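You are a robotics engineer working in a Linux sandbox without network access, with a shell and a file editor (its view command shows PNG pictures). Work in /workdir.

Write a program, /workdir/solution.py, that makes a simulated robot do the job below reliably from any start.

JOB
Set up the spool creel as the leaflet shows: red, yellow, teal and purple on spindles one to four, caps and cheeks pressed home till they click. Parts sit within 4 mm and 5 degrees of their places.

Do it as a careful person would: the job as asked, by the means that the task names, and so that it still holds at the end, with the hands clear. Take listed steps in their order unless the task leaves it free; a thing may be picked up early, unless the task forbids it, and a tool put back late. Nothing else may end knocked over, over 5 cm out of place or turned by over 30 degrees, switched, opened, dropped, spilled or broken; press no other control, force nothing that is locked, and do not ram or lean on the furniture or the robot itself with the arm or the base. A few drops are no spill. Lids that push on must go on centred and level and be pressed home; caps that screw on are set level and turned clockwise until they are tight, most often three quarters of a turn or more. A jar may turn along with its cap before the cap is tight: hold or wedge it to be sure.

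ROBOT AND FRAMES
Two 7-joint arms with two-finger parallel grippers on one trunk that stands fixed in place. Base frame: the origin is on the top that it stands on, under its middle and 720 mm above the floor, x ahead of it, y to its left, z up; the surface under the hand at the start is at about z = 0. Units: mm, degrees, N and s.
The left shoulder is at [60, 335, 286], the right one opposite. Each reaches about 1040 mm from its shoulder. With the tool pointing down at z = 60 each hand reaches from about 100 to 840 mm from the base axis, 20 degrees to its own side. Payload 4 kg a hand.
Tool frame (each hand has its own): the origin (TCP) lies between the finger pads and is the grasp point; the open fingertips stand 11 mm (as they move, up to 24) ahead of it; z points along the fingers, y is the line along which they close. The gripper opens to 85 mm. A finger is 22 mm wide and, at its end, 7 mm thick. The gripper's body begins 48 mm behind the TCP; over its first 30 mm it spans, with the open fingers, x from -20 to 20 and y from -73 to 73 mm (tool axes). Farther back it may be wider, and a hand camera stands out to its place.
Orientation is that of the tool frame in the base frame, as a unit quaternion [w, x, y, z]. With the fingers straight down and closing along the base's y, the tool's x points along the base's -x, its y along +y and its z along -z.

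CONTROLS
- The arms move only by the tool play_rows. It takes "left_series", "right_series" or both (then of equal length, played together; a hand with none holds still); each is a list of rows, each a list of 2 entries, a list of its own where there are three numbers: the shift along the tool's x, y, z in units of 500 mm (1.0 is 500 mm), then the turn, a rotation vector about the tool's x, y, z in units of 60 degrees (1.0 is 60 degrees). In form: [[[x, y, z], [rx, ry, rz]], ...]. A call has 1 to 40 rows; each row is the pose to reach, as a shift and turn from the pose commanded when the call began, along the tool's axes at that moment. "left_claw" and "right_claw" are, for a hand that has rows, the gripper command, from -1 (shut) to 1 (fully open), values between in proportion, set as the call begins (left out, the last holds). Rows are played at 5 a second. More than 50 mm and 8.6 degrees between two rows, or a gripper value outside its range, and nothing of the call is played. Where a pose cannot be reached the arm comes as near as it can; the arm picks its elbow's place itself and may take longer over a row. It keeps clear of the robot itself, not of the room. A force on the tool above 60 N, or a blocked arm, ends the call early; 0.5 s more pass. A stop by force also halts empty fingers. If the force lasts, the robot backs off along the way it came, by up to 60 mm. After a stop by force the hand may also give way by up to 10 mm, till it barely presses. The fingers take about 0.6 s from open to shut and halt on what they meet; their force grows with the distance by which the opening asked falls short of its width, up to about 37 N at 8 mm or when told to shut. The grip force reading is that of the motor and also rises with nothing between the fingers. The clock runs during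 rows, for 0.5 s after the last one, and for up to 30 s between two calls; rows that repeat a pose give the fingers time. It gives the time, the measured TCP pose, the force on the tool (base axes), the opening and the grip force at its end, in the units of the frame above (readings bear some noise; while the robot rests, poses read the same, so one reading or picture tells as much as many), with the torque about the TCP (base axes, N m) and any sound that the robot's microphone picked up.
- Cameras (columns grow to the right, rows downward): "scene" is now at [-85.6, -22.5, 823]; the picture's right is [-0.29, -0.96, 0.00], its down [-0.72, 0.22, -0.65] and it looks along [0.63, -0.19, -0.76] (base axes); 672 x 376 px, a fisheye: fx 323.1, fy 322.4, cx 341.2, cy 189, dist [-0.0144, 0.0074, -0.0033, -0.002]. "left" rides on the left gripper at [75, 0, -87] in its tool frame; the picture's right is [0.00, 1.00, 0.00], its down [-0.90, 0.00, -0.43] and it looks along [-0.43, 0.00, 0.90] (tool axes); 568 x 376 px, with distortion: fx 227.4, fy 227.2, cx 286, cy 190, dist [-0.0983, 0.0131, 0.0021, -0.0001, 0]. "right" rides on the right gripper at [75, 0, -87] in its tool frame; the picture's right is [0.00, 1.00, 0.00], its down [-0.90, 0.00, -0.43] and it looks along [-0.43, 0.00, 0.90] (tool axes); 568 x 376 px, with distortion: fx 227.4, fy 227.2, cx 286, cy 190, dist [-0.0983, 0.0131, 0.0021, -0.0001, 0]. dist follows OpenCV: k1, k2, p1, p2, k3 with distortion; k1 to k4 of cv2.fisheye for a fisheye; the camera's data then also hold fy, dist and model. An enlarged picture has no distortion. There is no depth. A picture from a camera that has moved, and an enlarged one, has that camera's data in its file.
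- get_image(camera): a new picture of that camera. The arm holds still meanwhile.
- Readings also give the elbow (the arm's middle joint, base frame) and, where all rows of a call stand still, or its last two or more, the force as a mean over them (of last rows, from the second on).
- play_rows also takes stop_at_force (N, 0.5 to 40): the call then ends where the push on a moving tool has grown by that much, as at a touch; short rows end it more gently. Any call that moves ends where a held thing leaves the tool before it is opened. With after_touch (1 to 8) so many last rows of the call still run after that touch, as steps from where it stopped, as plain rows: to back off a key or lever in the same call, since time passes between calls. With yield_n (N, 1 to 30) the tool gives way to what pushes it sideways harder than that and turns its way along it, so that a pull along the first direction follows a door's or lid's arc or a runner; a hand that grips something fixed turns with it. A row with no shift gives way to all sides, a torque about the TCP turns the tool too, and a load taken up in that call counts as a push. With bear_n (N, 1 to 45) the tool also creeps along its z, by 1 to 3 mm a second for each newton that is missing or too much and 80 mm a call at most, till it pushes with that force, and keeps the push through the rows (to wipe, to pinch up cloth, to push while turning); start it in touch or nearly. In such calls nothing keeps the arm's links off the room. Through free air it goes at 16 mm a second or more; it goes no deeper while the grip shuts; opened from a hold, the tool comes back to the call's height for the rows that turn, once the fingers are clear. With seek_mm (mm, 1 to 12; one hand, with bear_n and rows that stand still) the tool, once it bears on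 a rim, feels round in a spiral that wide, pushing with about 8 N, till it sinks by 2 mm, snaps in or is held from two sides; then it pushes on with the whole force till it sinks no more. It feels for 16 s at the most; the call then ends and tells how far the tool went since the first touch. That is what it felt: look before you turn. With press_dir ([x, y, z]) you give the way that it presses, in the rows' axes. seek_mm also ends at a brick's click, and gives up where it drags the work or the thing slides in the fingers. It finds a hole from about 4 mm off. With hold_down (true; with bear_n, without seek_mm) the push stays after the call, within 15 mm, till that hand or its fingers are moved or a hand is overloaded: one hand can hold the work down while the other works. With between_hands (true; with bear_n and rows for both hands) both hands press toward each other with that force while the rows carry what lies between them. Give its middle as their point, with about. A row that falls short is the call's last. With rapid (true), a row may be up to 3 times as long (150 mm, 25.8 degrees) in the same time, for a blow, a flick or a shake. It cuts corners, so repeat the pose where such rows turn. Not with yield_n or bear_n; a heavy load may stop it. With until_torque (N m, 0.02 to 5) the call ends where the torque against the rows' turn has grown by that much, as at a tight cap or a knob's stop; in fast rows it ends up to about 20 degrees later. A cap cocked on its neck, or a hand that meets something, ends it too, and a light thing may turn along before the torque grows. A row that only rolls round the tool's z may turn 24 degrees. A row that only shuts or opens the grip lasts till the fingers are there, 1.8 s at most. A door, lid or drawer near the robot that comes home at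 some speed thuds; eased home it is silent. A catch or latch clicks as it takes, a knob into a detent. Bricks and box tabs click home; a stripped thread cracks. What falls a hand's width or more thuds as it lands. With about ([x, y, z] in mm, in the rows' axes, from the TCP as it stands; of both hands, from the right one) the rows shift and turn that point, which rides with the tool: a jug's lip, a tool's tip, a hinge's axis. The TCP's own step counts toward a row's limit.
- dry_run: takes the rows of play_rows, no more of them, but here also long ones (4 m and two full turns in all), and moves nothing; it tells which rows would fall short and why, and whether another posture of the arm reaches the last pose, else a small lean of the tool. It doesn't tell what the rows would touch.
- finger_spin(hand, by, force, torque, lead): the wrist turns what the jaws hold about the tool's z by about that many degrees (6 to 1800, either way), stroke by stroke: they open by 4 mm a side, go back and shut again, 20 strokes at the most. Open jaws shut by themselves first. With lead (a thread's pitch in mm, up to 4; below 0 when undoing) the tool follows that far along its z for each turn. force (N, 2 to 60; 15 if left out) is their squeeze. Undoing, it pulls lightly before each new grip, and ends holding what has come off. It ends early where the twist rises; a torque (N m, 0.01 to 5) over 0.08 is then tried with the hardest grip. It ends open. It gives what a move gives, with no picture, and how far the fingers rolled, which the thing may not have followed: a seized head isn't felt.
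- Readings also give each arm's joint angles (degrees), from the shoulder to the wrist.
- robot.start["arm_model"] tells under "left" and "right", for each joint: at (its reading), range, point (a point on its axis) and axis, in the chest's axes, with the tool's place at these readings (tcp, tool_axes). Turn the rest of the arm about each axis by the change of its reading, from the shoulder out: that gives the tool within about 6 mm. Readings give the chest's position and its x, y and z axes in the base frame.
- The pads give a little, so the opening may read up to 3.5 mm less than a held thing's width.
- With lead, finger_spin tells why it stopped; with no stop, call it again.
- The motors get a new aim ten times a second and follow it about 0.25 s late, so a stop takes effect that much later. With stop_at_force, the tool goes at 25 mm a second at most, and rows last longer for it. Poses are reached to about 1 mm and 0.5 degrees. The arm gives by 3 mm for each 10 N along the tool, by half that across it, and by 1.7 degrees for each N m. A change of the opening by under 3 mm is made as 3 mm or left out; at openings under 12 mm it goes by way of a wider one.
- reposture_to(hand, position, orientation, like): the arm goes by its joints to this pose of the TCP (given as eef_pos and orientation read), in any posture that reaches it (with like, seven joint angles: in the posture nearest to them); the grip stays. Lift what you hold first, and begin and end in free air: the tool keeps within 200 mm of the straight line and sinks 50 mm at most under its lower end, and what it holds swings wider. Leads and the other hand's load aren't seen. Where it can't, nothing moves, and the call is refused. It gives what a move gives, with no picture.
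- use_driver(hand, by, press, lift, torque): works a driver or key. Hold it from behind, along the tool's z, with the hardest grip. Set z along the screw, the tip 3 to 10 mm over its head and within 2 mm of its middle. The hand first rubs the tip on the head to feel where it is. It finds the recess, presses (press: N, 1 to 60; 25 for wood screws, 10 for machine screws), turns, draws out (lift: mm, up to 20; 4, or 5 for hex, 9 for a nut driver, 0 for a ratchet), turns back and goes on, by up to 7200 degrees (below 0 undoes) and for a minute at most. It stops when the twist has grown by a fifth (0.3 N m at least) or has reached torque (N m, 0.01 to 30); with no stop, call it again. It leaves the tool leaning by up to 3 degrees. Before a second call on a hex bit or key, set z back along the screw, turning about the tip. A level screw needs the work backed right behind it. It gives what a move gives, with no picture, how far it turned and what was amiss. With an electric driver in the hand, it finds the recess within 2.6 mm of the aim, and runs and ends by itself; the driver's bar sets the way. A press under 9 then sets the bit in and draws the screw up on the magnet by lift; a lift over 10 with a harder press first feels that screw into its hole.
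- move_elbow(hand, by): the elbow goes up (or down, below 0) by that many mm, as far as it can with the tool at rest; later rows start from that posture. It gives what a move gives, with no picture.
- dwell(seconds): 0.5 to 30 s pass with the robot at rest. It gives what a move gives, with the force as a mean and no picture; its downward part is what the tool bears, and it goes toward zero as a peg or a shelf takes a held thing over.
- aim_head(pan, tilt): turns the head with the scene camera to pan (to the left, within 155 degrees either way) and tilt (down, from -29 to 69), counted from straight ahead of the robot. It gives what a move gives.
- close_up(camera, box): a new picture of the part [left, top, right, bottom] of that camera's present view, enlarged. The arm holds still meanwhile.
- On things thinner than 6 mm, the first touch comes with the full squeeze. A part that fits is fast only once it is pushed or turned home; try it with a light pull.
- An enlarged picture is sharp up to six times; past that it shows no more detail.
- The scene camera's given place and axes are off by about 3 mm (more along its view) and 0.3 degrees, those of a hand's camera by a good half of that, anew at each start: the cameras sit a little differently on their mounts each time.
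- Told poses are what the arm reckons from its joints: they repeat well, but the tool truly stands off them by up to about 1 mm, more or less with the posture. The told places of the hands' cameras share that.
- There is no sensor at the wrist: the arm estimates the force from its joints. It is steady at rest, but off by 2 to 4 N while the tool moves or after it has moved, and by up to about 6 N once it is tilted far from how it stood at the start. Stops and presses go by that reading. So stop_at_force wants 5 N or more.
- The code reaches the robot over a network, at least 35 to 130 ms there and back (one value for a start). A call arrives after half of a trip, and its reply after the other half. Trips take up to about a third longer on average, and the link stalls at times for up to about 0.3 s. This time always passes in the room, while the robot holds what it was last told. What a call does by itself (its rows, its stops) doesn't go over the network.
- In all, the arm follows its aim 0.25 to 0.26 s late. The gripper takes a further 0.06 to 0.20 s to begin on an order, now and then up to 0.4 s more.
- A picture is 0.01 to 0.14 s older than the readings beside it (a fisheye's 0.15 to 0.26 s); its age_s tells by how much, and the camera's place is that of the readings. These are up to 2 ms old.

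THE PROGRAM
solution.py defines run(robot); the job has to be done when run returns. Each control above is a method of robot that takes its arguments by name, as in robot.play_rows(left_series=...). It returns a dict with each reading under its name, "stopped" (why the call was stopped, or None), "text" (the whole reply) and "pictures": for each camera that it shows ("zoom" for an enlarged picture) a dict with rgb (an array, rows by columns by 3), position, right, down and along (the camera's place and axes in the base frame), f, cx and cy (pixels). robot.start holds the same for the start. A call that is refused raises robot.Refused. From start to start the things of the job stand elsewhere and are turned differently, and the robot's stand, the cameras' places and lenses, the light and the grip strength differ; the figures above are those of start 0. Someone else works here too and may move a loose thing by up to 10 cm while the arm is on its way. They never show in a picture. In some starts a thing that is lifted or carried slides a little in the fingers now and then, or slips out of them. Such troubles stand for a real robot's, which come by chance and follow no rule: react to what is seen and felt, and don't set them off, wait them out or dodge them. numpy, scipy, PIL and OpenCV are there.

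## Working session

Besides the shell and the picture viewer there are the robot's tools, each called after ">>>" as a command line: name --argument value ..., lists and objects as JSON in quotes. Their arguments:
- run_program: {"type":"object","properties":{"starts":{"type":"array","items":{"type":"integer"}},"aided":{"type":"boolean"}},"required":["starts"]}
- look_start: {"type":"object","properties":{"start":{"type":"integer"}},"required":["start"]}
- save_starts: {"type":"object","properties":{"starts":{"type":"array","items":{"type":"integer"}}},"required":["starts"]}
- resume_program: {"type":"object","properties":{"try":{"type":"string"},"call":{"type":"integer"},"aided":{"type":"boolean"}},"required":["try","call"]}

Start 0 reads:
time_s: 0.0
left_eef_pos: [433.7, 153.5, 352.8]
left_orientation: [0.0, 0.0, 1.0, 0.0]
left_ft_force: [0.0, 0.0, 0.0]
left_ft_torque: [0.0, 0.0, 0.0]
left_finger_gap: 85.2
left_grasp_force: 0.1
left_joint angles: [-0.7, 17.1, -35.9, 81.2, 10.0, 84.8, 145.1]
left_elbow: [180.1, 337.9, 689.0]
right_eef_pos: [507.6, -305.6, 295.0]
right_orientation: [0.001, 0.001, 1.0, 0.001]
right_ft_force: [0.0, 0.0, 0.0]
right_ft_torque: [0.0, 0.0, 0.0]
right_finger_gap: 85.2
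right_grasp_force: 0.0
right_joint angles: [-34.7, 32.7, -63.9, 82.9, 29.3, 82.3, 150.6]
right_elbow: [238.1, -464.1, 642.8]
chest position: [0.1, 0.1, 285.8]
chest axes: [[1.0, 0.0, 0.0], [0.0, 1.0, 0.0], [0.0, 0.0, 1.0]]
head pan, tilt: [-16.8, 49.2]
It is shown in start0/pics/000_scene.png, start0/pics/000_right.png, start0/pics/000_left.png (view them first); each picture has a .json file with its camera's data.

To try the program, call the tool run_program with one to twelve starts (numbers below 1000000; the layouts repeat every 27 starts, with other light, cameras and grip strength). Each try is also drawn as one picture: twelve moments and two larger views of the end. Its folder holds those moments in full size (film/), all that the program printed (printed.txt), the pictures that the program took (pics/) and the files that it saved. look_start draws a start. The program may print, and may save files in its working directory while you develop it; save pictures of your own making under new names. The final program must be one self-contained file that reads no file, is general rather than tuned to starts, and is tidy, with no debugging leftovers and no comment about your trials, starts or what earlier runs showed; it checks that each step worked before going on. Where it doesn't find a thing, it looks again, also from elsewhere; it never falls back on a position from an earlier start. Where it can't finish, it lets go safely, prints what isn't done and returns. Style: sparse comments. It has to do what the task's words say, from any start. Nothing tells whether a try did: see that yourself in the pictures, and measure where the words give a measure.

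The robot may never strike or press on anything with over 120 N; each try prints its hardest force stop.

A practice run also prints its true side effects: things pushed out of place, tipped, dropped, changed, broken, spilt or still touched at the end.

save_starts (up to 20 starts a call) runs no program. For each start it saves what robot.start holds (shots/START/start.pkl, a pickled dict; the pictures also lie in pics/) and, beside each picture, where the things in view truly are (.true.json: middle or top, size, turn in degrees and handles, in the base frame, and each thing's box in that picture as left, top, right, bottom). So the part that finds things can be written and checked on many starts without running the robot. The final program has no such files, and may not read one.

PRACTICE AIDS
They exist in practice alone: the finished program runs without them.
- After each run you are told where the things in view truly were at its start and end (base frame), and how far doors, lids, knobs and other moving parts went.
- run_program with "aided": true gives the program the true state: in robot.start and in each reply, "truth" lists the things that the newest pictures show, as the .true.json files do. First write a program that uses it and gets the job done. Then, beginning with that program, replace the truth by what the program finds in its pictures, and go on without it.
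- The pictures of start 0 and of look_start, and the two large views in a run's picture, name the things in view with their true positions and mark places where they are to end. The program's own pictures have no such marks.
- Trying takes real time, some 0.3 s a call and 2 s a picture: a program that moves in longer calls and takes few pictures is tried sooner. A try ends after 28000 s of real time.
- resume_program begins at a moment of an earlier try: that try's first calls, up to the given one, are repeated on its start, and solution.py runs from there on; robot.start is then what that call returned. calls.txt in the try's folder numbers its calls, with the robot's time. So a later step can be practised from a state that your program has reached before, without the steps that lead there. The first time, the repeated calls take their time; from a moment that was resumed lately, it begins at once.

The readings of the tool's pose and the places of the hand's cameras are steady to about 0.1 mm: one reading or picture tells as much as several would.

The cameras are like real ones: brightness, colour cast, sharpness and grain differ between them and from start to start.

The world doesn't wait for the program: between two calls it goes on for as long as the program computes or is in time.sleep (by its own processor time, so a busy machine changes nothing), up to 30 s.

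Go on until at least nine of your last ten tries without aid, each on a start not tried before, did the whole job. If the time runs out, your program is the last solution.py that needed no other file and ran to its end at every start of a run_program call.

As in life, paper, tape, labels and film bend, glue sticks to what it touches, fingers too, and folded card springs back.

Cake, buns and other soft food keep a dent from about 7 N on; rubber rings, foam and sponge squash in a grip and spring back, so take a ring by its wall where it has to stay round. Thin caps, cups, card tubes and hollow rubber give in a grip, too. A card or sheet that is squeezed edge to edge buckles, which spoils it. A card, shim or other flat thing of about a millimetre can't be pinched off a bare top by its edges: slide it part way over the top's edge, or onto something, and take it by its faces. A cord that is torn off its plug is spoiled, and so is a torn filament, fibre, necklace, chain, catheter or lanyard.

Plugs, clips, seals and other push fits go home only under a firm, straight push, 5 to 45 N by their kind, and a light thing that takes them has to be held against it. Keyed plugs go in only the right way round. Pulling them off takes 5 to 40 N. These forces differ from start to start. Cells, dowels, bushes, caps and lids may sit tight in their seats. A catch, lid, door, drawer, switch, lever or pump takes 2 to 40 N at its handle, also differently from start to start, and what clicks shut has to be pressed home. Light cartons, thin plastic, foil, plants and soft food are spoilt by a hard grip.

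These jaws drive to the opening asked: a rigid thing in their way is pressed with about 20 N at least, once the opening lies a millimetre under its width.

```bash
cd /workdir; ls -laR . | head -50; cat start0/pics/*.json
```

```text
.:
total 16
drwxr-xr-x  4 agent agent 4096 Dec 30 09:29 .
drwxr-xr-x 22 root  root  4096 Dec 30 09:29 ..
drwxr-xr-x  2 agent agent 4096 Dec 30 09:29 pics
drwxr-xr-x  3 agent agent 4096 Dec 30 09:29 start0

./pics:
total 8
drwxr-xr-x 2 agent agent 4096 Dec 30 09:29 .
drwxr-xr-x 4 agent agent 4096 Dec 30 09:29 ..

./start0:
total 12
drwxr-xr-x 3 agent agent 4096 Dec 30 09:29 .
drwxr-xr-x 4 agent agent 4096 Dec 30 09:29 ..
drwxr-xr-x 2 agent agent 4096 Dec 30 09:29 pics

./start0/pics:
total 984
drwxr-xr-x 2 agent agent   4096 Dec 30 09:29 .
drwxr-xr-x 3 agent agent   4096 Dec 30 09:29 ..
-rw-r--r-- 1 agent agent    268 Jan  1  1970 000_left.json
-rw-r--r-- 1 agent agent 342201 Jan  1  1970 000_left.png
-rw-r--r-- 1 agent agent    271 Jan  1  1970 000_right.json
-rw-r--r-- 1 agent agent 275623 Jan  1  1970 000_right.png
-rw-r--r-- 1 agent agent    272 Jan  1  1970 000_scene.json
-rw-r--r-- 1 agent agent 361394 Jan  1  1970 000_scene.png
{"position": [357.4, 153.5, 440.0], "right": [-0.0015, 1.0, 0.001], "down": [0.9019, 0.001, 0.432], "along": [0.4319, 0.0015, -0.9019], "f": 227.4, "cx": 286.0, "cy": 190.0, "fy": 227.2, "dist": [-0.0983, 0.0131, 0.0021, -0.0001, 0], "model": "radial", "age_s": 0.053}{"position": [431.5, -305.6, 381.6], "right": [0.0006, 1.0, 0.0024], "down": [0.9019, -0.0015, 0.4319], "along": [0.4319, 0.002, -0.9019], "f": 227.4, "cx": 286.0, "cy": 190.0, "fy": 227.2, "dist": [-0.0983, 0.0131, 0.0021, -0.0001, 0], "model": "radial", "age_s": 0.039}{"position": [-85.6, -22.5, 823.0], "right": [-0.2889, -0.9574, 0.0], "down": [-0.7247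, 0.2187, -0.6534], "along": [0.6255, -0.1888, -0.757], "f": 323.1, "cx": 341.2, "cy": 189.0, "fy": 322.4, "dist": [-0.0144, 0.0074, -0.0033, -0.002], "model": "fisheye", "age_s": 0.236}
```

View /workdir/start0/pics/000_scene.png

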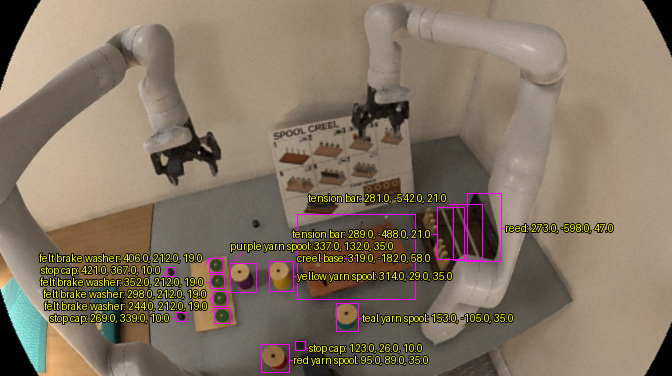

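View /workdir/start0/pics/000_right.png

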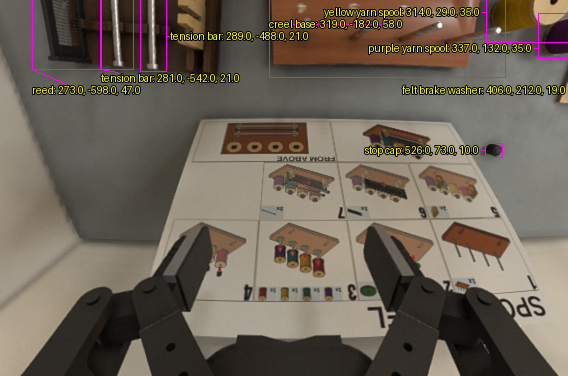

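View /workdir/start0/pics/000_left.png

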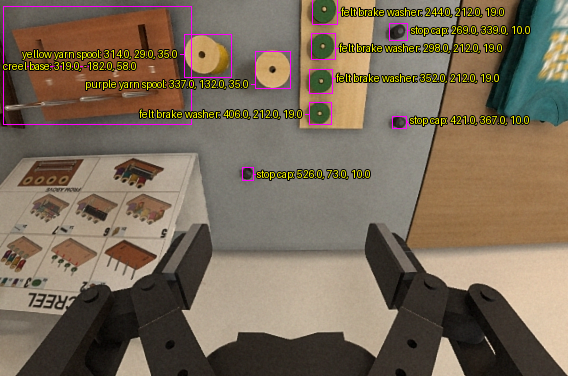

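>>> save_starts --starts '[0,1,2,3,4,5,6,7,8,9,10,11,12,13,14,15,16,17,18,19]'

```text
shots/0: start.pkl, pics/000_scene.true.json, pics/000_right.true.json, pics/000_left.true.json
shots/1: start.pkl, pics/000_scene.true.json, pics/000_right.true.json, pics/000_left.true.json
shots/2: start.pkl, pics/000_scene.true.json, pics/000_right.true.json, pics/000_left.true.json
shots/3: start.pkl, pics/000_scene.true.json, pics/000_right.true.json, pics/000_left.true.json
shots/4: start.pkl, pics/000_scene.true.json, pics/000_right.true.json, pics/000_left.true.json
shots/5: start.pkl, pics/000_scene.true.json, pics/000_right.true.json, pics/000_left.true.json
shots/6: start.pkl, pics/000_scene.true.json, pics/000_right.true.json, pics/000_left.true.json
shots/7: start.pkl, pics/000_scene.true.json, pics/000_right.true.json, pics/000_left.true.json
shots/8: start.pkl, pics/000_scene.true.json, pics/000_right.true.json, pics/000_left.true.json
shots/9: start.pkl, pics/000_scene.true.json, pics/000_right.true.json, pics/000_left.true.json
shots/10: start.pkl, pics/000_scene.true.json, pics/000_right.true.json, pics/000_left.true.json
shots/11: start.pkl, pics/000_scene.true.json, pics/000_right.true.json, pics/000_left.true.json
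shots/12: start.pkl, pics/000_scene.true.json, pics/000_right.true.json, pics/000_left.true.json
shots/13: start.pkl, pics/000_scene.true.json, pics/000_right.true.json, pics/000_left.true.json
shots/14: start.pkl, pics/000_scene.true.json, pics/000_right.true.json, pics/000_left.true.json
shots/15: start.pkl, pics/000_scene.true.json, pics/000_right.true.json, pics/000_left.true.json
shots/16: start.pkl, pics/000_scene.true.json, pics/000_right.true.json, pics/000_left.true.json
shots/17: start.pkl, pics/000_scene.true.json, pics/000_right.true.json, pics/000_left.true.json
shots/18: start.pkl, pics/000_scene.true.json, pics/000_right.true.json, pics/000_left.true.json
shots/19: start.pkl, pics/000_scene.true.json, pics/000_right.true.json, pics/000_left.true.json
```

>>> look_start --start 1

```text
time_s: 0.0
left_eef_pos: [365.0, 90.8, 338.8]
left_orientation: [0.0, 0.0, 1.0, 0.0]
left_ft_force: [0.0, 0.0, 0.0]
left_ft_torque: [0.0, 0.0, 0.0]
left_finger_gap: 85.2
left_grasp_force: 0.1
left_joint angles: [24.7, 11.4, -16.4, 88.3, 3.2, 80.7, 138.7]
left_elbow: [137.1, 301.0, 699.0]
right_eef_pos: [457.2, -293.5, 267.4]
right_orientation: [0.0, 0.001, 1.0, 0.0]
right_ft_force: [0.0, 0.0, 0.0]
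right_ft_torque: [0.0, 0.0, 0.0]
right_finger_gap: 85.2
right_grasp_force: 0.1
right_joint angles: [-43.9, 41.2, -86.7, 95.4, 41.4, 83.7, 132.7]
right_elbow: [248.0, -526.9, 606.7]
chest position: [0.1, 0.1, 285.8]
chest axes: [[1.0, -0.0002, 0.0], [0.0002, 1.0, 0.0], [0.0, 0.0, 1.0]]
head pan, tilt: [-34.7, 50.4]
pictures: runs/002_start1/pics/000_scene.png, runs/002_start1/pics/000_right.png, runs/002_start1/pics/000_left.png
```

```bash
cd /workdir; ls -R shots/0; for c in scene right left; do echo $c; cat shots/0/pics/000_$c.true.json; echo; done; python3 -c "
import pickle
s=pickle.load(open('shots/0/start.pkl','rb'))
for k,v in s.items():
    if k!='pictures': print(k, v)
print({k:list(v) for k,v in s['pictures'].items()})
"; nproc; free -g; python3 -c "import cv2,scipy,numpy;print(cv2.__version__,scipy.__version__,numpy.__version__)"; pip list 2>/dev/null
```

```text
shots/0:
pics
start.pkl

shots/0/pics:
000_left.json
000_left.png
000_left.true.json
000_right.json
000_right.png
000_right.true.json
000_scene.json
000_scene.png
000_scene.true.json
scene
{"time_s": 0.0, "things": [{"name": "creel base", "centre": [319.0, -182.0, 58.0], "size": [290.0, 160.0, 116.0], "yaw": -89.0, "tilt": 0, "foot_top_z": [0.0, 116.0], "box": [297, 214, 415, 299]}, {"name": "felt brake washer", "centre": [244.0, 212.0, 19.0], "size": [38.0, 38.0, 5.0], "yaw": -90.0, "tilt": 0, "foot_top_z": [16.0, 21.0], "box": [214, 308, 230, 323]}, {"name": "red yarn spool", "centre": [95.0, 89.0, 35.0], "size": [51.0, 48.0, 70.0], "yaw": -173.0, "tilt": 0, "foot_top_z": [0.0, 70.0], "box": [261, 344, 289, 372]}, {"name": "felt brake washer", "centre": [298.0, 212.0, 19.0], "size": [38.0, 38.0, 5.0], "yaw": -90.0, "tilt": 0, "foot_top_z": [16.0, 21.0], "box": [213, 291, 227, 306]}, {"name": "yellow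 yarn spool", "centre": [314.0, 29.0, 35.0], "size": [51.0, 48.0, 70.0], "yaw": -17.0, "tilt": 0, "foot_top_z": [0.0, 70.0], "box": [269, 261, 293, 291]}, {"name": "felt brake washer", "centre": [352.0, 212.0, 19.0], "size": [38.0, 38.0, 5.0], "yaw": -90.0, "tilt": 0, "foot_top_z": [16.0, 21.0], "box": [210, 274, 224, 288]}, {"name": "teal yarn spool", "centre": [153.0, -105.0, 35.0], "size": [51.0, 48.0, 70.0], "yaw": 117.0, "tilt": 0, "foot_top_z": [0.0, 70.0], "box": [336, 303, 358, 331]}, {"name": "felt brake washer", "centre": [406.0, 212.0, 19.0], "size": [38.0, 38.0, 5.0], "yaw": -90.0, "tilt": 0, "foot_top_z": [16.0, 21.0], "box": [209, 258, 223, 272]}, {"name": "purple yarn spool", "centre": [337.0, 132.0, 35.0], "size": [51.0, 48.0, 70.0], "yaw": 86.0, "tilt": 0, "foot_top_z": [0.0, 70.0], "box": [230, 263, 256, 292]}, {"name": "tension bar", "centre": [289.0, -488.0, 21.0], "size": [17.0, 17.0, 231.0], "yaw": -99.0, "tilt": 90, "foot_top_z": [11.0, 31.0], "box": [437, 207, 464, 259]}, {"name": "tension bar", "centre": [281.0, -542.0, 21.0], "size": [17.0, 17.0, 231.0], "yaw": -99.0, "tilt": 90, "foot_top_z": [11.0, 31.0], "box": [453, 204, 482, 260]}, {"name": "reed", "centre": [273.0, -598.0, 47.0], "size": [227.0, 15.0, 62.0], "yaw": -9.0, "tilt": 0, "foot_top_z": [16.0, 78.0], "box": [467, 193, 501, 261]}, {"name": "stop cap", "centre": [421.0, 367.0, 10.0], "size": [21.0, 21.0, 20.0], "yaw": -92.0, "tilt": 0, "foot_top_z": [0.0, 20.0], "box": [167, 267, 175, 276]}, {"name": "stop cap", "centre": [123.0, 26.0, 10.0], "size": [21.0, 21.0, 20.0], "yaw": 32.0, "tilt": 0, "foot_top_z": [0.0, 20.0], "box": [295, 341, 305, 350]}, {"name": "stop cap", "centre": [526.0, 73.0, 10.0], "size": [21.0, 21.0, 20.0], "yaw": 118.0, "tilt": 0, "foot_top_z": [0.0, 20.0]}, {"name":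 "stop cap", "centre": [269.0, 339.0, 10.0], "size": [21.0, 21.0, 20.0], "yaw": -72.0, "tilt": 0, "foot_top_z": [0.0, 20.0], "box": [176, 312, 186, 321]}]}
right
{"time_s": 0.0, "things": [{"name": "creel base", "centre": [319.0, -182.0, 58.0], "size": [290.0, 160.0, 116.0], "yaw": -89.0, "tilt": 0, "foot_top_z": [0.0, 116.0], "box": [269, -24, 505, 77]}, {"name": "felt brake washer", "centre": [244.0, 212.0, 19.0], "size": [38.0, 38.0, 5.0], "yaw": -90.0, "tilt": 0, "foot_top_z": [16.0, 21.0]}, {"name": "red yarn spool", "centre": [95.0, 89.0, 35.0], "size": [51.0, 48.0, 70.0], "yaw": -173.0, "tilt": 0, "foot_top_z": [0.0, 70.0]}, {"name": "felt brake washer", "centre": [298.0, 212.0, 19.0], "size": [38.0, 38.0, 5.0], "yaw": -90.0, "tilt": 0, "foot_top_z": [16.0, 21.0]}, {"name": "yellow yarn spool", "centre": [314.0, 29.0, 35.0], "size": [51.0, 48.0, 70.0], "yaw": -17.0, "tilt": 0, "foot_top_z": [0.0, 70.0], "box": [486, -9, 577, 42]}, {"name": "felt brake washer", "centre": [352.0, 212.0, 19.0], "size": [38.0, 38.0, 5.0], "yaw": -90.0, "tilt": 0, "foot_top_z": [16.0, 21.0]}, {"name": "teal yarn spool", "centre": [153.0, -105.0, 35.0], "size": [51.0, 48.0, 70.0], "yaw": 117.0, "tilt": 0, "foot_top_z": [0.0, 70.0]}, {"name": "felt brake washer", "centre": [406.0, 212.0, 19.0], "size": [38.0, 38.0, 5.0], "yaw": -90.0, "tilt": 0, "foot_top_z": [16.0, 21.0], "box": [577, 83, 582, 98]}, {"name": "purple yarn spool", "centre": [337.0, 132.0, 35.0], "size": [51.0, 48.0, 70.0], "yaw": 86.0, "tilt": 0, "foot_top_z": [0.0, 70.0], "box": [538, 13, 579, 58]}, {"name": "tension bar", "centre": [289.0, -488.0, 21.0], "size": [17.0, 17.0, 231.0], "yaw": -99.0, "tilt": 90, "foot_top_z": [11.0, 31.0], "box": [140, -18, 166, 71]}, {"name": "tension bar", "centre": [281.0, -542.0, 21.0],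 "size": [17.0, 17.0, 231.0], "yaw": -99.0, "tilt": 90, "foot_top_z": [11.0, 31.0], "box": [101, -15, 133, 69]}, {"name": "reed", "centre": [273.0, -598.0, 47.0], "size": [227.0, 15.0, 62.0], "yaw": -9.0, "tilt": 0, "foot_top_z": [16.0, 78.0], "box": [32, -11, 100, 69]}, {"name": "stop cap", "centre": [421.0, 367.0, 10.0], "size": [21.0, 21.0, 20.0], "yaw": -92.0, "tilt": 0, "foot_top_z": [0.0, 20.0]}, {"name": "stop cap", "centre": [123.0, 26.0, 10.0], "size": [21.0, 21.0, 20.0], "yaw": 32.0, "tilt": 0, "foot_top_z": [0.0, 20.0]}, {"name": "stop cap", "centre": [526.0, 73.0, 10.0], "size": [21.0, 21.0, 20.0], "yaw": 118.0, "tilt": 0, "foot_top_z": [0.0, 20.0], "box": [485, 143, 502, 157]}, {"name": "stop cap", "centre": [269.0, 339.0, 10.0], "size": [21.0, 21.0, 20.0], "yaw": -72.0, "tilt": 0, "foot_top_z": [0.0, 20.0]}]}
left
{"time_s": 0.0, "things": [{"name": "creel base", "centre": [319.0, -182.0, 58.0], "size": [290.0, 160.0, 116.0], "yaw": -89.0, "tilt": 0, "foot_top_z": [0.0, 116.0], "box": [3, 6, 191, 124]}, {"name": "felt brake washer", "centre": [244.0, 212.0, 19.0], "size": [38.0, 38.0, 5.0], "yaw": -90.0, "tilt": 0, "foot_top_z": [16.0, 21.0], "box": [312, -4, 337, 24]}, {"name": "red yarn spool", "centre": [95.0, 89.0, 35.0], "size": [51.0, 48.0, 70.0], "yaw": -173.0, "tilt": 0, "foot_top_z": [0.0, 70.0]}, {"name": "felt brake washer", "centre": [298.0, 212.0, 19.0], "size": [38.0, 38.0, 5.0], "yaw": -90.0, "tilt": 0, "foot_top_z": [16.0, 21.0], "box": [311, 33, 335, 59]}, {"name": "yellow yarn spool", "centre": [314.0, 29.0, 35.0], "size": [51.0, 48.0, 70.0], "yaw": -17.0, "tilt": 0, "foot_top_z": [0.0, 70.0], "box": [184, 34, 231, 77]}, {"name": "felt brake washer", "centre": [352.0, 212.0, 19.0], "size": [38.0, 38.0, 5.0], "yaw": -90.0, "tilt": 0, "foot_top_z":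 [16.0, 21.0], "box": [309, 69, 332, 93]}, {"name": "teal yarn spool", "centre": [153.0, -105.0, 35.0], "size": [51.0, 48.0, 70.0], "yaw": 117.0, "tilt": 0, "foot_top_z": [0.0, 70.0]}, {"name": "felt brake washer", "centre": [406.0, 212.0, 19.0], "size": [38.0, 38.0, 5.0], "yaw": -90.0, "tilt": 0, "foot_top_z": [16.0, 21.0], "box": [309, 102, 331, 124]}, {"name": "purple yarn spool", "centre": [337.0, 132.0, 35.0], "size": [51.0, 48.0, 70.0], "yaw": 86.0, "tilt": 0, "foot_top_z": [0.0, 70.0], "box": [255, 51, 290, 88]}, {"name": "tension bar", "centre": [289.0, -488.0, 21.0], "size": [17.0, 17.0, 231.0], "yaw": -99.0, "tilt": 90, "foot_top_z": [11.0, 31.0]}, {"name": "tension bar", "centre": [281.0, -542.0, 21.0], "size": [17.0, 17.0, 231.0], "yaw": -99.0, "tilt": 90, "foot_top_z": [11.0, 31.0]}, {"name": "reed", "centre": [273.0, -598.0, 47.0], "size": [227.0, 15.0, 62.0], "yaw": -9.0, "tilt": 0, "foot_top_z": [16.0, 78.0]}, {"name": "stop cap", "centre": [421.0, 367.0, 10.0], "size": [21.0, 21.0, 20.0], "yaw": -92.0, "tilt": 0, "foot_top_z": [0.0, 20.0], "box": [392, 116, 406, 128]}, {"name": "stop cap", "centre": [123.0, 26.0, 10.0], "size": [21.0, 21.0, 20.0], "yaw": 32.0, "tilt": 0, "foot_top_z": [0.0, 20.0]}, {"name": "stop cap", "centre": [526.0, 73.0, 10.0], "size": [21.0, 21.0, 20.0], "yaw": 118.0, "tilt": 0, "foot_top_z": [0.0, 20.0], "box": [242, 167, 253, 180]}, {"name": "stop cap", "centre": [269.0, 339.0, 10.0], "size": [21.0, 21.0, 20.0], "yaw": -72.0, "tilt": 0, "foot_top_z": [0.0, 20.0], "box": [389, 23, 407, 40]}]}
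stopped None
text time_s: 0.0
left_eef_pos: [433.7, 153.5, 352.8]
left_orientation: [0.0, 0.0, 1.0, 0.0]
left_ft_force: [0.0, 0.0, 0.0]
left_ft_torque: [0.0, 0.0, 0.0]
left_finger_gap: 85.2
left_grasp_force: 0.1
left_joint angles: [-0.7, 17.1, -35.9, 81.2, 10.0, 84.8, 145.1]
left_elbow: [180.1, 337.9, 689.0]
right_eef_pos: [507.6, -305.6, 295.0]
right_orientation: [0.001, 0.001, 1.0, 0.001]
right_ft_force: [0.0, 0.0, 0.0]
right_ft_torque: [0.0, 0.0, 0.0]
right_finger_gap: 85.2
right_grasp_force: 0.0
right_joint angles: [-34.7, 32.7, -63.9, 82.9, 29.3, 82.3, 150.6]
right_elbow: [238.1, -464.1, 642.8]
chest position: [0.1, 0.1, 285.8]
chest axes: [[1.0, 0.0, 0.0], [0.0, 1.0, 0.0], [0.0, 0.0, 1.0]]
head pan, tilt: [-16.8, 49.2]
time_s 0.0
left_eef_pos [433.7, 153.5, 352.8]
left_orientation [0.0, 0.0, 1.0, 0.0]
left_ft_force [0.0, 0.0, 0.0]
left_ft_torque [0.0, 0.0, 0.0]
left_finger_gap 85.2
left_grasp_force 0.1
left_joint angles [-0.7, 17.1, -35.9, 81.2, 10.0, 84.8, 145.1]
left_elbow [180.1, 337.9, 689.0]
right_eef_pos [507.6, -305.6, 295.0]
right_orientation [0.001, 0.001, 1.0, 0.001]
right_ft_force [0.0, 0.0, 0.0]
right_ft_torque [0.0, 0.0, 0.0]
right_finger_gap 85.2
right_grasp_force 0.0
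right_joint angles [-34.7, 32.7, -63.9, 82.9, 29.3, 82.3, 150.6]
right_elbow [238.1, -464.1, 642.8]
chest position [0.1, 0.1, 285.8]
chest axes [[1.0, 0.0, 0.0], [0.0, 1.0, 0.0], [0.0, 0.0, 1.0]]
head pan, tilt [-16.8, 49.2]
arm_model {'left': {'at': [-0.72, 17.11, -35.9, 81.19, 9.99, 84.84, 145.11], 'range': [[-175.0, 175.0], [-126.0, 126.0], [-175.0, 175.0], [2.0, 145.0], [-175.0, 175.0], [-117.0, 117.0], [-175.0, 175.0]], 'point': [[60.0, 330.0, -128.3], [59.9, 335.4, 0.0], [121.8, 342.5, 201.1], [180.1, 338.1, 403.3], [347.0, 214.2, 385.8], [433.5, 153.8, 376.4], [433.5, 153.6, 208.9]], 'axis': [[0.0, 0.0, -1.0], [-0.0125, 0.9999, 0.0], [0.2942, 0.0037, 0.9557], [0.5503, 0.817, -0.1726], [0.8173, -0.5693, -0.0891], [0.5716, 0.8205, 0.0002], [0.0007, -0.0002, -1.0]], 'slides': [False, False, False, False, False, False, False], 'tcp': [433.6, 153.6, 66.9], 'tool_axes': [[-1.0, -0.0005, -0.0007], [-0.0005, 1.0, -0.0002], [0.0007, -0.0002, -1.0]]}, 'right': {'at': [-34.65, 32.75, -63.85, 82.86, 29.29, 82.33, 150.62], 'range': [[-175.0, 175.0], [-126.0, 126.0], [-175.0, 175.0], [2.0, 145.0], [-175.0, 175.0], [-117.0, 117.0], [-175.0, 175.0]], 'point': [[60.0, -330.0, -128.3], [56.9, -334.4, 0.0], [146.9, -404.4, 177.0], [238.2, -464.0, 357.0], [416.0, -357.8, 332.6], [507.4, -306.3, 318.6], [507.5, -305.9, 151.2]], 'axis': [[0.0, 0.0, 1.0], [0.5686, 0.8226, 0.0], [-0.445, 0.3076, -0.8411], [-0.3705, 0.7918, 0.4856], [-0.8643, -0.4853, 0.132], [-0.4895, 0.872, 0.0007], [-0.0009, -0.0013, 1.0]], 'slides': [False, False, False, False, False, False, False], 'tcp': [507.6, -305.7, 9.1], 'tool_axes': [[-1.0, 0.0013, -0.0009], [0.0013, 1.0, 0.0013], [0.0009, 0.0013, -1.0]]}}
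{'scene': ['position', 'right', 'down', 'along', 'f', 'cx', 'cy', 'fy', 'dist', 'model', 'age_s', 'rgb'], 'right': ['position', 'right', 'down', 'along', 'f', 'cx', 'cy', 'fy', 'dist', 'model', 'age_s', 'rgb'], 'left': ['position', 'right', 'down', 'along', 'f', 'cx', 'cy', 'fy', 'dist', 'model', 'age_s', 'rgb']}
2
               total        used        free      shared  buff/cache   available
Mem:               3           0           3           0           0           3
Swap:              0           0           0
4.12.0 1.16.1 2.3.5
```

View /workdir/runs/002_start1/pics/000_scene.png

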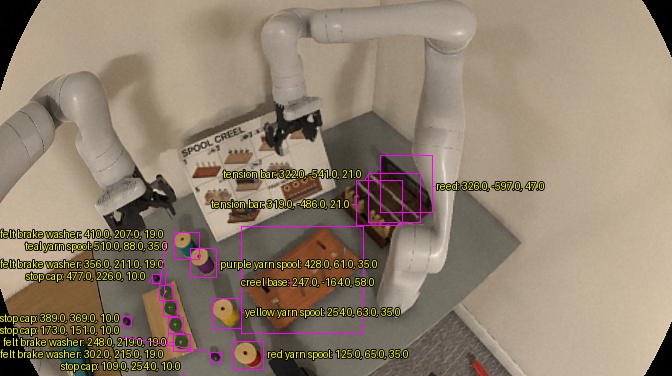

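```bash
cd /workdir; cat > solution.py <<'E'
def run(robot):
    def cu(cam, box):
        r = robot.close_up(camera=cam, box=box)
        print({k:(v if k!='rgb' else v.shape) for k,v in r['pictures']['zoom'].items()})
        return r
    r=cu('scene',[265,100,420,230])
    print(r['text'])
    cu('right',[150,110,560,330])
    cu('right',[180,115,345,170])
    cu('right',[330,115,490,170])
    cu('right',[255,160,420,225])
    cu('right',[380,160,520,225])
    cu('scene',[290,205,420,305])
    cu('scene',[410,185,520,275])
    cu('left',[0,0,200,130])
    cu('left',[290,0,420,135])
E
python3 - <<'E'
import json,glob
for s in range(20):
    d={}
    for c in ['scene','left','right']:
        t=json.load(open(f'shots/{s}/pics/000_{c}.true.json'))
        for x in t['things']:
            d[(x['name'],tuple(x['centre']))]=x
    print('start',s)
    for k,x in sorted(d.items()):
        print('   ',x['name'],x['centre'],x['size'],x['yaw'],x['tilt'],[kk for kk in x if kk not in('name','centre','size','yaw','tilt','foot_top_z','box')]) if s<3 else None
E
```

```text
start 0
    creel base [319.0, -182.0, 58.0] [290.0, 160.0, 116.0] -89.0 0 []
    felt brake washer [244.0, 212.0, 19.0] [38.0, 38.0, 5.0] -90.0 0 []
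    felt brake washer [298.0, 212.0, 19.0] [38.0, 38.0, 5.0] -90.0 0 []
    felt brake washer [352.0, 212.0, 19.0] [38.0, 38.0, 5.0] -90.0 0 []
    felt brake washer [406.0, 212.0, 19.0] [38.0, 38.0, 5.0] -90.0 0 []
    purple yarn spool [337.0, 132.0, 35.0] [51.0, 48.0, 70.0] 86.0 0 []
    red yarn spool [95.0, 89.0, 35.0] [51.0, 48.0, 70.0] -173.0 0 []
    reed [273.0, -598.0, 47.0] [227.0, 15.0, 62.0] -9.0 0 []
    stop cap [123.0, 26.0, 10.0] [21.0, 21.0, 20.0] 32.0 0 []
    stop cap [269.0, 339.0, 10.0] [21.0, 21.0, 20.0] -72.0 0 []
    stop cap [421.0, 367.0, 10.0] [21.0, 21.0, 20.0] -92.0 0 []
    stop cap [526.0, 73.0, 10.0] [21.0, 21.0, 20.0] 118.0 0 []
    teal yarn spool [153.0, -105.0, 35.0] [51.0, 48.0, 70.0] 117.0 0 []
    tension bar [281.0, -542.0, 21.0] [17.0, 17.0, 231.0] -99.0 90 []
    tension bar [289.0, -488.0, 21.0] [17.0, 17.0, 231.0] -99.0 90 []
    yellow yarn spool [314.0, 29.0, 35.0] [51.0, 48.0, 70.0] -17.0 0 []
start 1
    creel base [247.0, -164.0, 58.0] [290.0, 160.0, 116.0] 98.0 0 []
    felt brake washer [248.0, 219.0, 19.0] [38.0, 38.0, 5.0] -94.0 0 []
    felt brake washer [302.0, 215.0, 19.0] [38.0, 38.0, 5.0] -94.0 0 []
    felt brake washer [356.0, 211.0, 19.0] [38.0, 38.0, 5.0] -94.0 0 []
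    felt brake washer [410.0, 207.0, 19.0] [38.0, 38.0, 5.0] -94.0 0 []
    purple yarn spool [428.0, 61.0, 35.0] [51.0, 48.0, 70.0] -25.0 0 []
    red yarn spool [125.0, 65.0, 35.0] [51.0, 48.0, 70.0] -139.0 0 []
    reed [326.0, -597.0, 47.0] [227.0, 15.0, 62.0] 3.0 0 []
    stop cap [109.0, 254.0, 10.0] [21.0, 21.0, 20.0] -82.0 0 []
    stop cap [173.0, 151.0, 10.0] [21.0, 21.0, 20.0] 41.0 0 []
    stop cap [389.0, 369.0, 10.0] [21.0, 21.0, 20.0] 95.0 0 []
    stop cap [477.0, 226.0, 10.0] [21.0, 21.0, 20.0] -26.0 0 []
    teal yarn spool [510.0, 88.0, 35.0] [51.0, 48.0, 70.0] -104.0 0 []
    tension bar [319.0, -486.0, 21.0] [17.0, 17.0, 231.0] -87.0 90 []
    tension bar [322.0, -541.0, 21.0] [17.0, 17.0, 231.0] -87.0 90 []
    yellow yarn spool [254.0, 63.0, 35.0] [51.0, 48.0, 70.0] 51.0 0 []
start 2
    creel base [178.0, -84.0, 58.0] [290.0, 160.0, 116.0] -89.0 0 []
    felt brake washer [244.0, 312.0, 19.0] [38.0, 38.0, 5.0] -90.0 0 []
    felt brake washer [298.0, 312.0, 19.0] [38.0, 38.0, 5.0] -90.0 0 []
    felt brake washer [352.0, 312.0, 19.0] [38.0, 38.0, 5.0] -90.0 0 []
    felt brake washer [406.0, 312.0, 19.0] [38.0, 38.0, 5.0] -90.0 0 []
    purple yarn spool [171.0, 372.0, 35.0] [51.0, 48.0, 70.0] 98.0 0 []
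    red yarn spool [328.0, 12.0, 35.0] [51.0, 48.0, 70.0] 36.0 0 []
    reed [290.0, -501.0, 47.0] [227.0, 15.0, 62.0] -5.0 0 []
    stop cap [243.0, 430.0, 10.0] [21.0, 21.0, 20.0] -171.0 0 []
    stop cap [257.0, 245.0, 10.0] [21.0, 21.0, 20.0] 30.0 0 []
    stop cap [340.0, 425.0, 10.0] [21.0, 21.0, 20.0] -79.0 0 []
    stop cap [482.0, 331.0, 10.0] [21.0, 21.0, 20.0] 49.0 0 []
    teal yarn spool [174.0, 209.0, 35.0] [51.0, 48.0, 70.0] 172.0 0 []
    tension bar [294.0, -445.0, 21.0] [17.0, 17.0, 231.0] -95.0 90 []
    tension bar [299.0, -391.0, 21.0] [17.0, 17.0, 231.0] -95.0 90 []
    yellow yarn spool [392.0, 145.0, 35.0] [51.0, 48.0, 70.0] 176.0 0 []
start 3
start 4
start 5
start 6
start 7
start 8
start 9
start 10
start 11
start 12
start 13
start 14
start 15
start 16
start 17
start 18
start 19
```

>>> run_program --starts '[0]' --aided true

```text
start 0: the program ran to its end; ended at 1 s after 10 calls; force stops 0; side effects: none; picture: runs/003_start0/film.png
truly, at the start (base frame, mm): creel base middle [319.0, -182.0, 58.0], turned -89.0 degrees; felt brake washer middle [244.0, 212.0, 19.0], turned -90.0 degrees; red yarn spool middle [95.0, 89.0, 35.0], turned -173.0 degrees; felt brake washer middle [298.0, 212.0, 19.0], turned -90.0 degrees; yellow yarn spool middle [314.0, 29.0, 35.0], turned -17.0 degrees; felt brake washer middle [352.0, 212.0, 19.0], turned -90.0 degrees; teal yarn spool middle [153.0, -105.0, 35.0], turned 117.0 degrees; felt brake washer middle [406.0, 212.0, 19.0], turned -90.0 degrees; purple yarn spool middle [337.0, 132.0, 35.0], turned 86.0 degrees; tension bar middle [289.0, -488.0, 21.0], turned -99.0 degrees; tension bar middle [281.0, -542.0, 21.0], turned -99.0 degrees; reed middle [273.0,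 -598.0, 47.0], turned -9.0 degrees; stop cap middle [421.0, 367.0, 10.0], turned -92.0 degrees; stop cap middle [123.0, 26.0, 10.0], turned 32.0 degrees; stop cap middle [526.0, 73.0, 10.0], turned 118.0 degrees; stop cap middle [269.0, 339.0, 10.0], turned -72.0 degrees
truly, at the end (base frame, mm): creel base middle [319.0, -182.0, 58.0], turned -89.0 degrees; felt brake washer middle [244.0, 212.0, 19.0], turned -90.0 degrees; red yarn spool middle [95.0, 89.0, 35.0], turned -173.0 degrees; felt brake washer middle [298.0, 212.0, 19.0], turned -90.0 degrees; yellow yarn spool middle [314.0, 29.0, 35.0], turned -17.0 degrees; felt brake washer middle [352.0, 212.0, 19.0], turned -90.0 degrees; teal yarn spool middle [153.0, -105.0, 35.0], turned 117.0 degrees; felt brake washer middle [406.0, 212.0, 19.0], turned -90.0 degrees; purple yarn spool middle [337.0, 132.0, 35.0], turned 86.0 degrees; tension bar middle [289.0, -488.0, 21.0], turned -99.0 degrees; tension bar middle [281.0, -542.0, 21.0], turned -99.0 degrees; reed middle [273.0, -598.0, 47.0], turned -9.0 degrees; stop cap middle [421.0, 367.0, 10.0], turned -92.0 degrees; stop cap middle [123.0, 26.0, 10.0], turned 32.0 degrees; stop cap middle [526.0, 73.0, 10.0], turned 118.0 degrees; stop cap middle [269.0, 339.0, 10.0], turned -72.0 degrees
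,  0.    ]), 'down': array([-0.7247,  0.2187, -0.6534]), 'along': array([ 0.6255, -0.1888, -0.757 ]), 'f': 1335.8, 'cx': 329.9, 'cy': 442.4, 'age_s': 0.229, 'rgb': (672, 672, 3)}
4.13 times; it has an f, cx and cy of its own
{'position': array([ 431.6, -305.6,  381.6]), 'right': array([0.0011, 1.    , 0.0026]), 'down': array([ 0.9017, -0.0021,  0.4323]), 'along': array([ 0.4323,  0.0018, -0.9017]), 'f': 272.2, 'cx': 175.2, 'cy': 146.1, 'age_s': 0.025, 'rgb': (377, 568, 3)}
{'position': array([ 431.6, -305.6,  381.6]), 'right': array([0.0011, 1.    , 0.0026]), 'down': array([ 0.9017, -0.0021,  0.4323]), 'along': array([ 0.4323,  0.0019, -0.9017]), 'f': 760.0, 'cx': 366.8, 'cy': 352.0, 'age_s': 0.042, 'rgb': (377, 568, 3)}
{'position': array([ 431.6, -305.6,  381.6]), 'right': array([0.0011, 1.    , 0.0026]), 'down': array([ 0.9017, -0.002 ,  0.4323]), 'along': array([ 0.4323,  0.0019, -0.9017]), 'f': 712.5, 'cx': -138.6, 'cy': 350.5, 'age_s': 0.025, 'rgb': (377, 568, 3)}
{'position': array([ 431.6, -305.6,  381.6]), 'right': array([0.001 , 1.    , 0.0026]), 'down': array([ 0.9017, -0.002 ,  0.4322]), 'along': array([ 0.4322,  0.0019, -0.9017]), 'f': 758.3, 'cx': 103.7, 'cy': 180.1, 'age_s': 0.032, 'rgb': (377, 568, 3)}
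{'position': array([ 431.6, -305.6,  381.6]), 'right': array([0.001 , 1.    , 0.0026]), 'down': array([ 0.9018, -0.0019,  0.4322]), 'along': array([ 0.4322,  0.0019, -0.9018]), 'f': 771.4, 'cx': -324.5, 'cy': 181.1, 'age_s': 0.048, 'rgb': (377, 568, 3)}
{'position': array([-85.6, -22.5, 823. ]), 'right': array([-0.2889, -0.9574,  0.    ]), 'down': array([-0.7247,  0.2187, -0.6534]), 'along': array([ 0.6255, -0.1888, -0.757 ]), 'f': 1566.8, 'cx': 262.3, 'cy': -5.0, 'age_s': 0.228, 'rgb': (672, 672, 3)}
{'position': array([-85.6, -22.5, 823. ]), 'right': array([-0.2889, -0.9574,  0.    ]), 'down': array([-0.7247,  0.2187, -0.6534]), 'along': array([ 0.6255, -0.1888, -0.757 ]), 'f': 1588.3, 'cx': -343.6, 'cy': 102.0, 'age_s': 0.231, 'rgb': (672, 672, 3)}
{'position': array([357.5, 153.6, 440. ]), 'right': array([-0.0017,  1.    ,  0.001 ]), 'down': array([0.9017, 0.0011, 0.4322]), 'along': array([ 0.4322,  0.0016, -0.9017]), 'f': 489.5, 'cx': 757.3, 'cy': 508.5, 'age_s': 0.042, 'rgb': (377, 568, 3)}
{'position': array([357.5, 153.6, 440. ]), 'right': array([-0.0017,  1.    ,  0.001 ]), 'down': array([0.9017, 0.0011, 0.4322]), 'along': array([ 0.4321,  0.0016, -0.9017]), 'f': 537.2, 'cx': 101.0, 'cy': 507.4, 'age_s': 0.025, 'rgb': (377, 568, 3)}
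```

```bash
cd /workdir; ls -R runs/003_start0; cat runs/003_start0/calls.txt
```

```text
runs/003_start0:
calls.txt
film
film.png
pics
printed.txt
solution.py

runs/003_start0/film:
00_0s.png
01_0s.png
02_0s.png
03_0s.png
04_0s.png
05_0s.png
06_1s.png
07_1s.png
08_1s.png
09_1s.png
10_1s.png
11_1s.png

runs/003_start0/pics:
000_left.json
000_left.png
000_right.json
000_right.png
000_scene.json
000_scene.png
001_zoom.json
001_zoom.png
002_zoom.json
002_zoom.png
003_zoom.json
003_zoom.png
004_zoom.json
004_zoom.png
005_zoom.json
005_zoom.png
006_zoom.json
006_zoom.png
007_zoom.json
007_zoom.png
008_zoom.json
008_zoom.png
009_zoom.json
009_zoom.png
010_zoom.json
010_zoom.png
1 0.1 s close_up
2 0.1 s close_up
3 0.2 s close_up
4 0.2 s close_up
5 0.3 s close_up
6 0.3 s close_up
7 0.4 s close_up
8 0.4 s close_up
9 0.5 s close_up
10 0.5 s close_up
```

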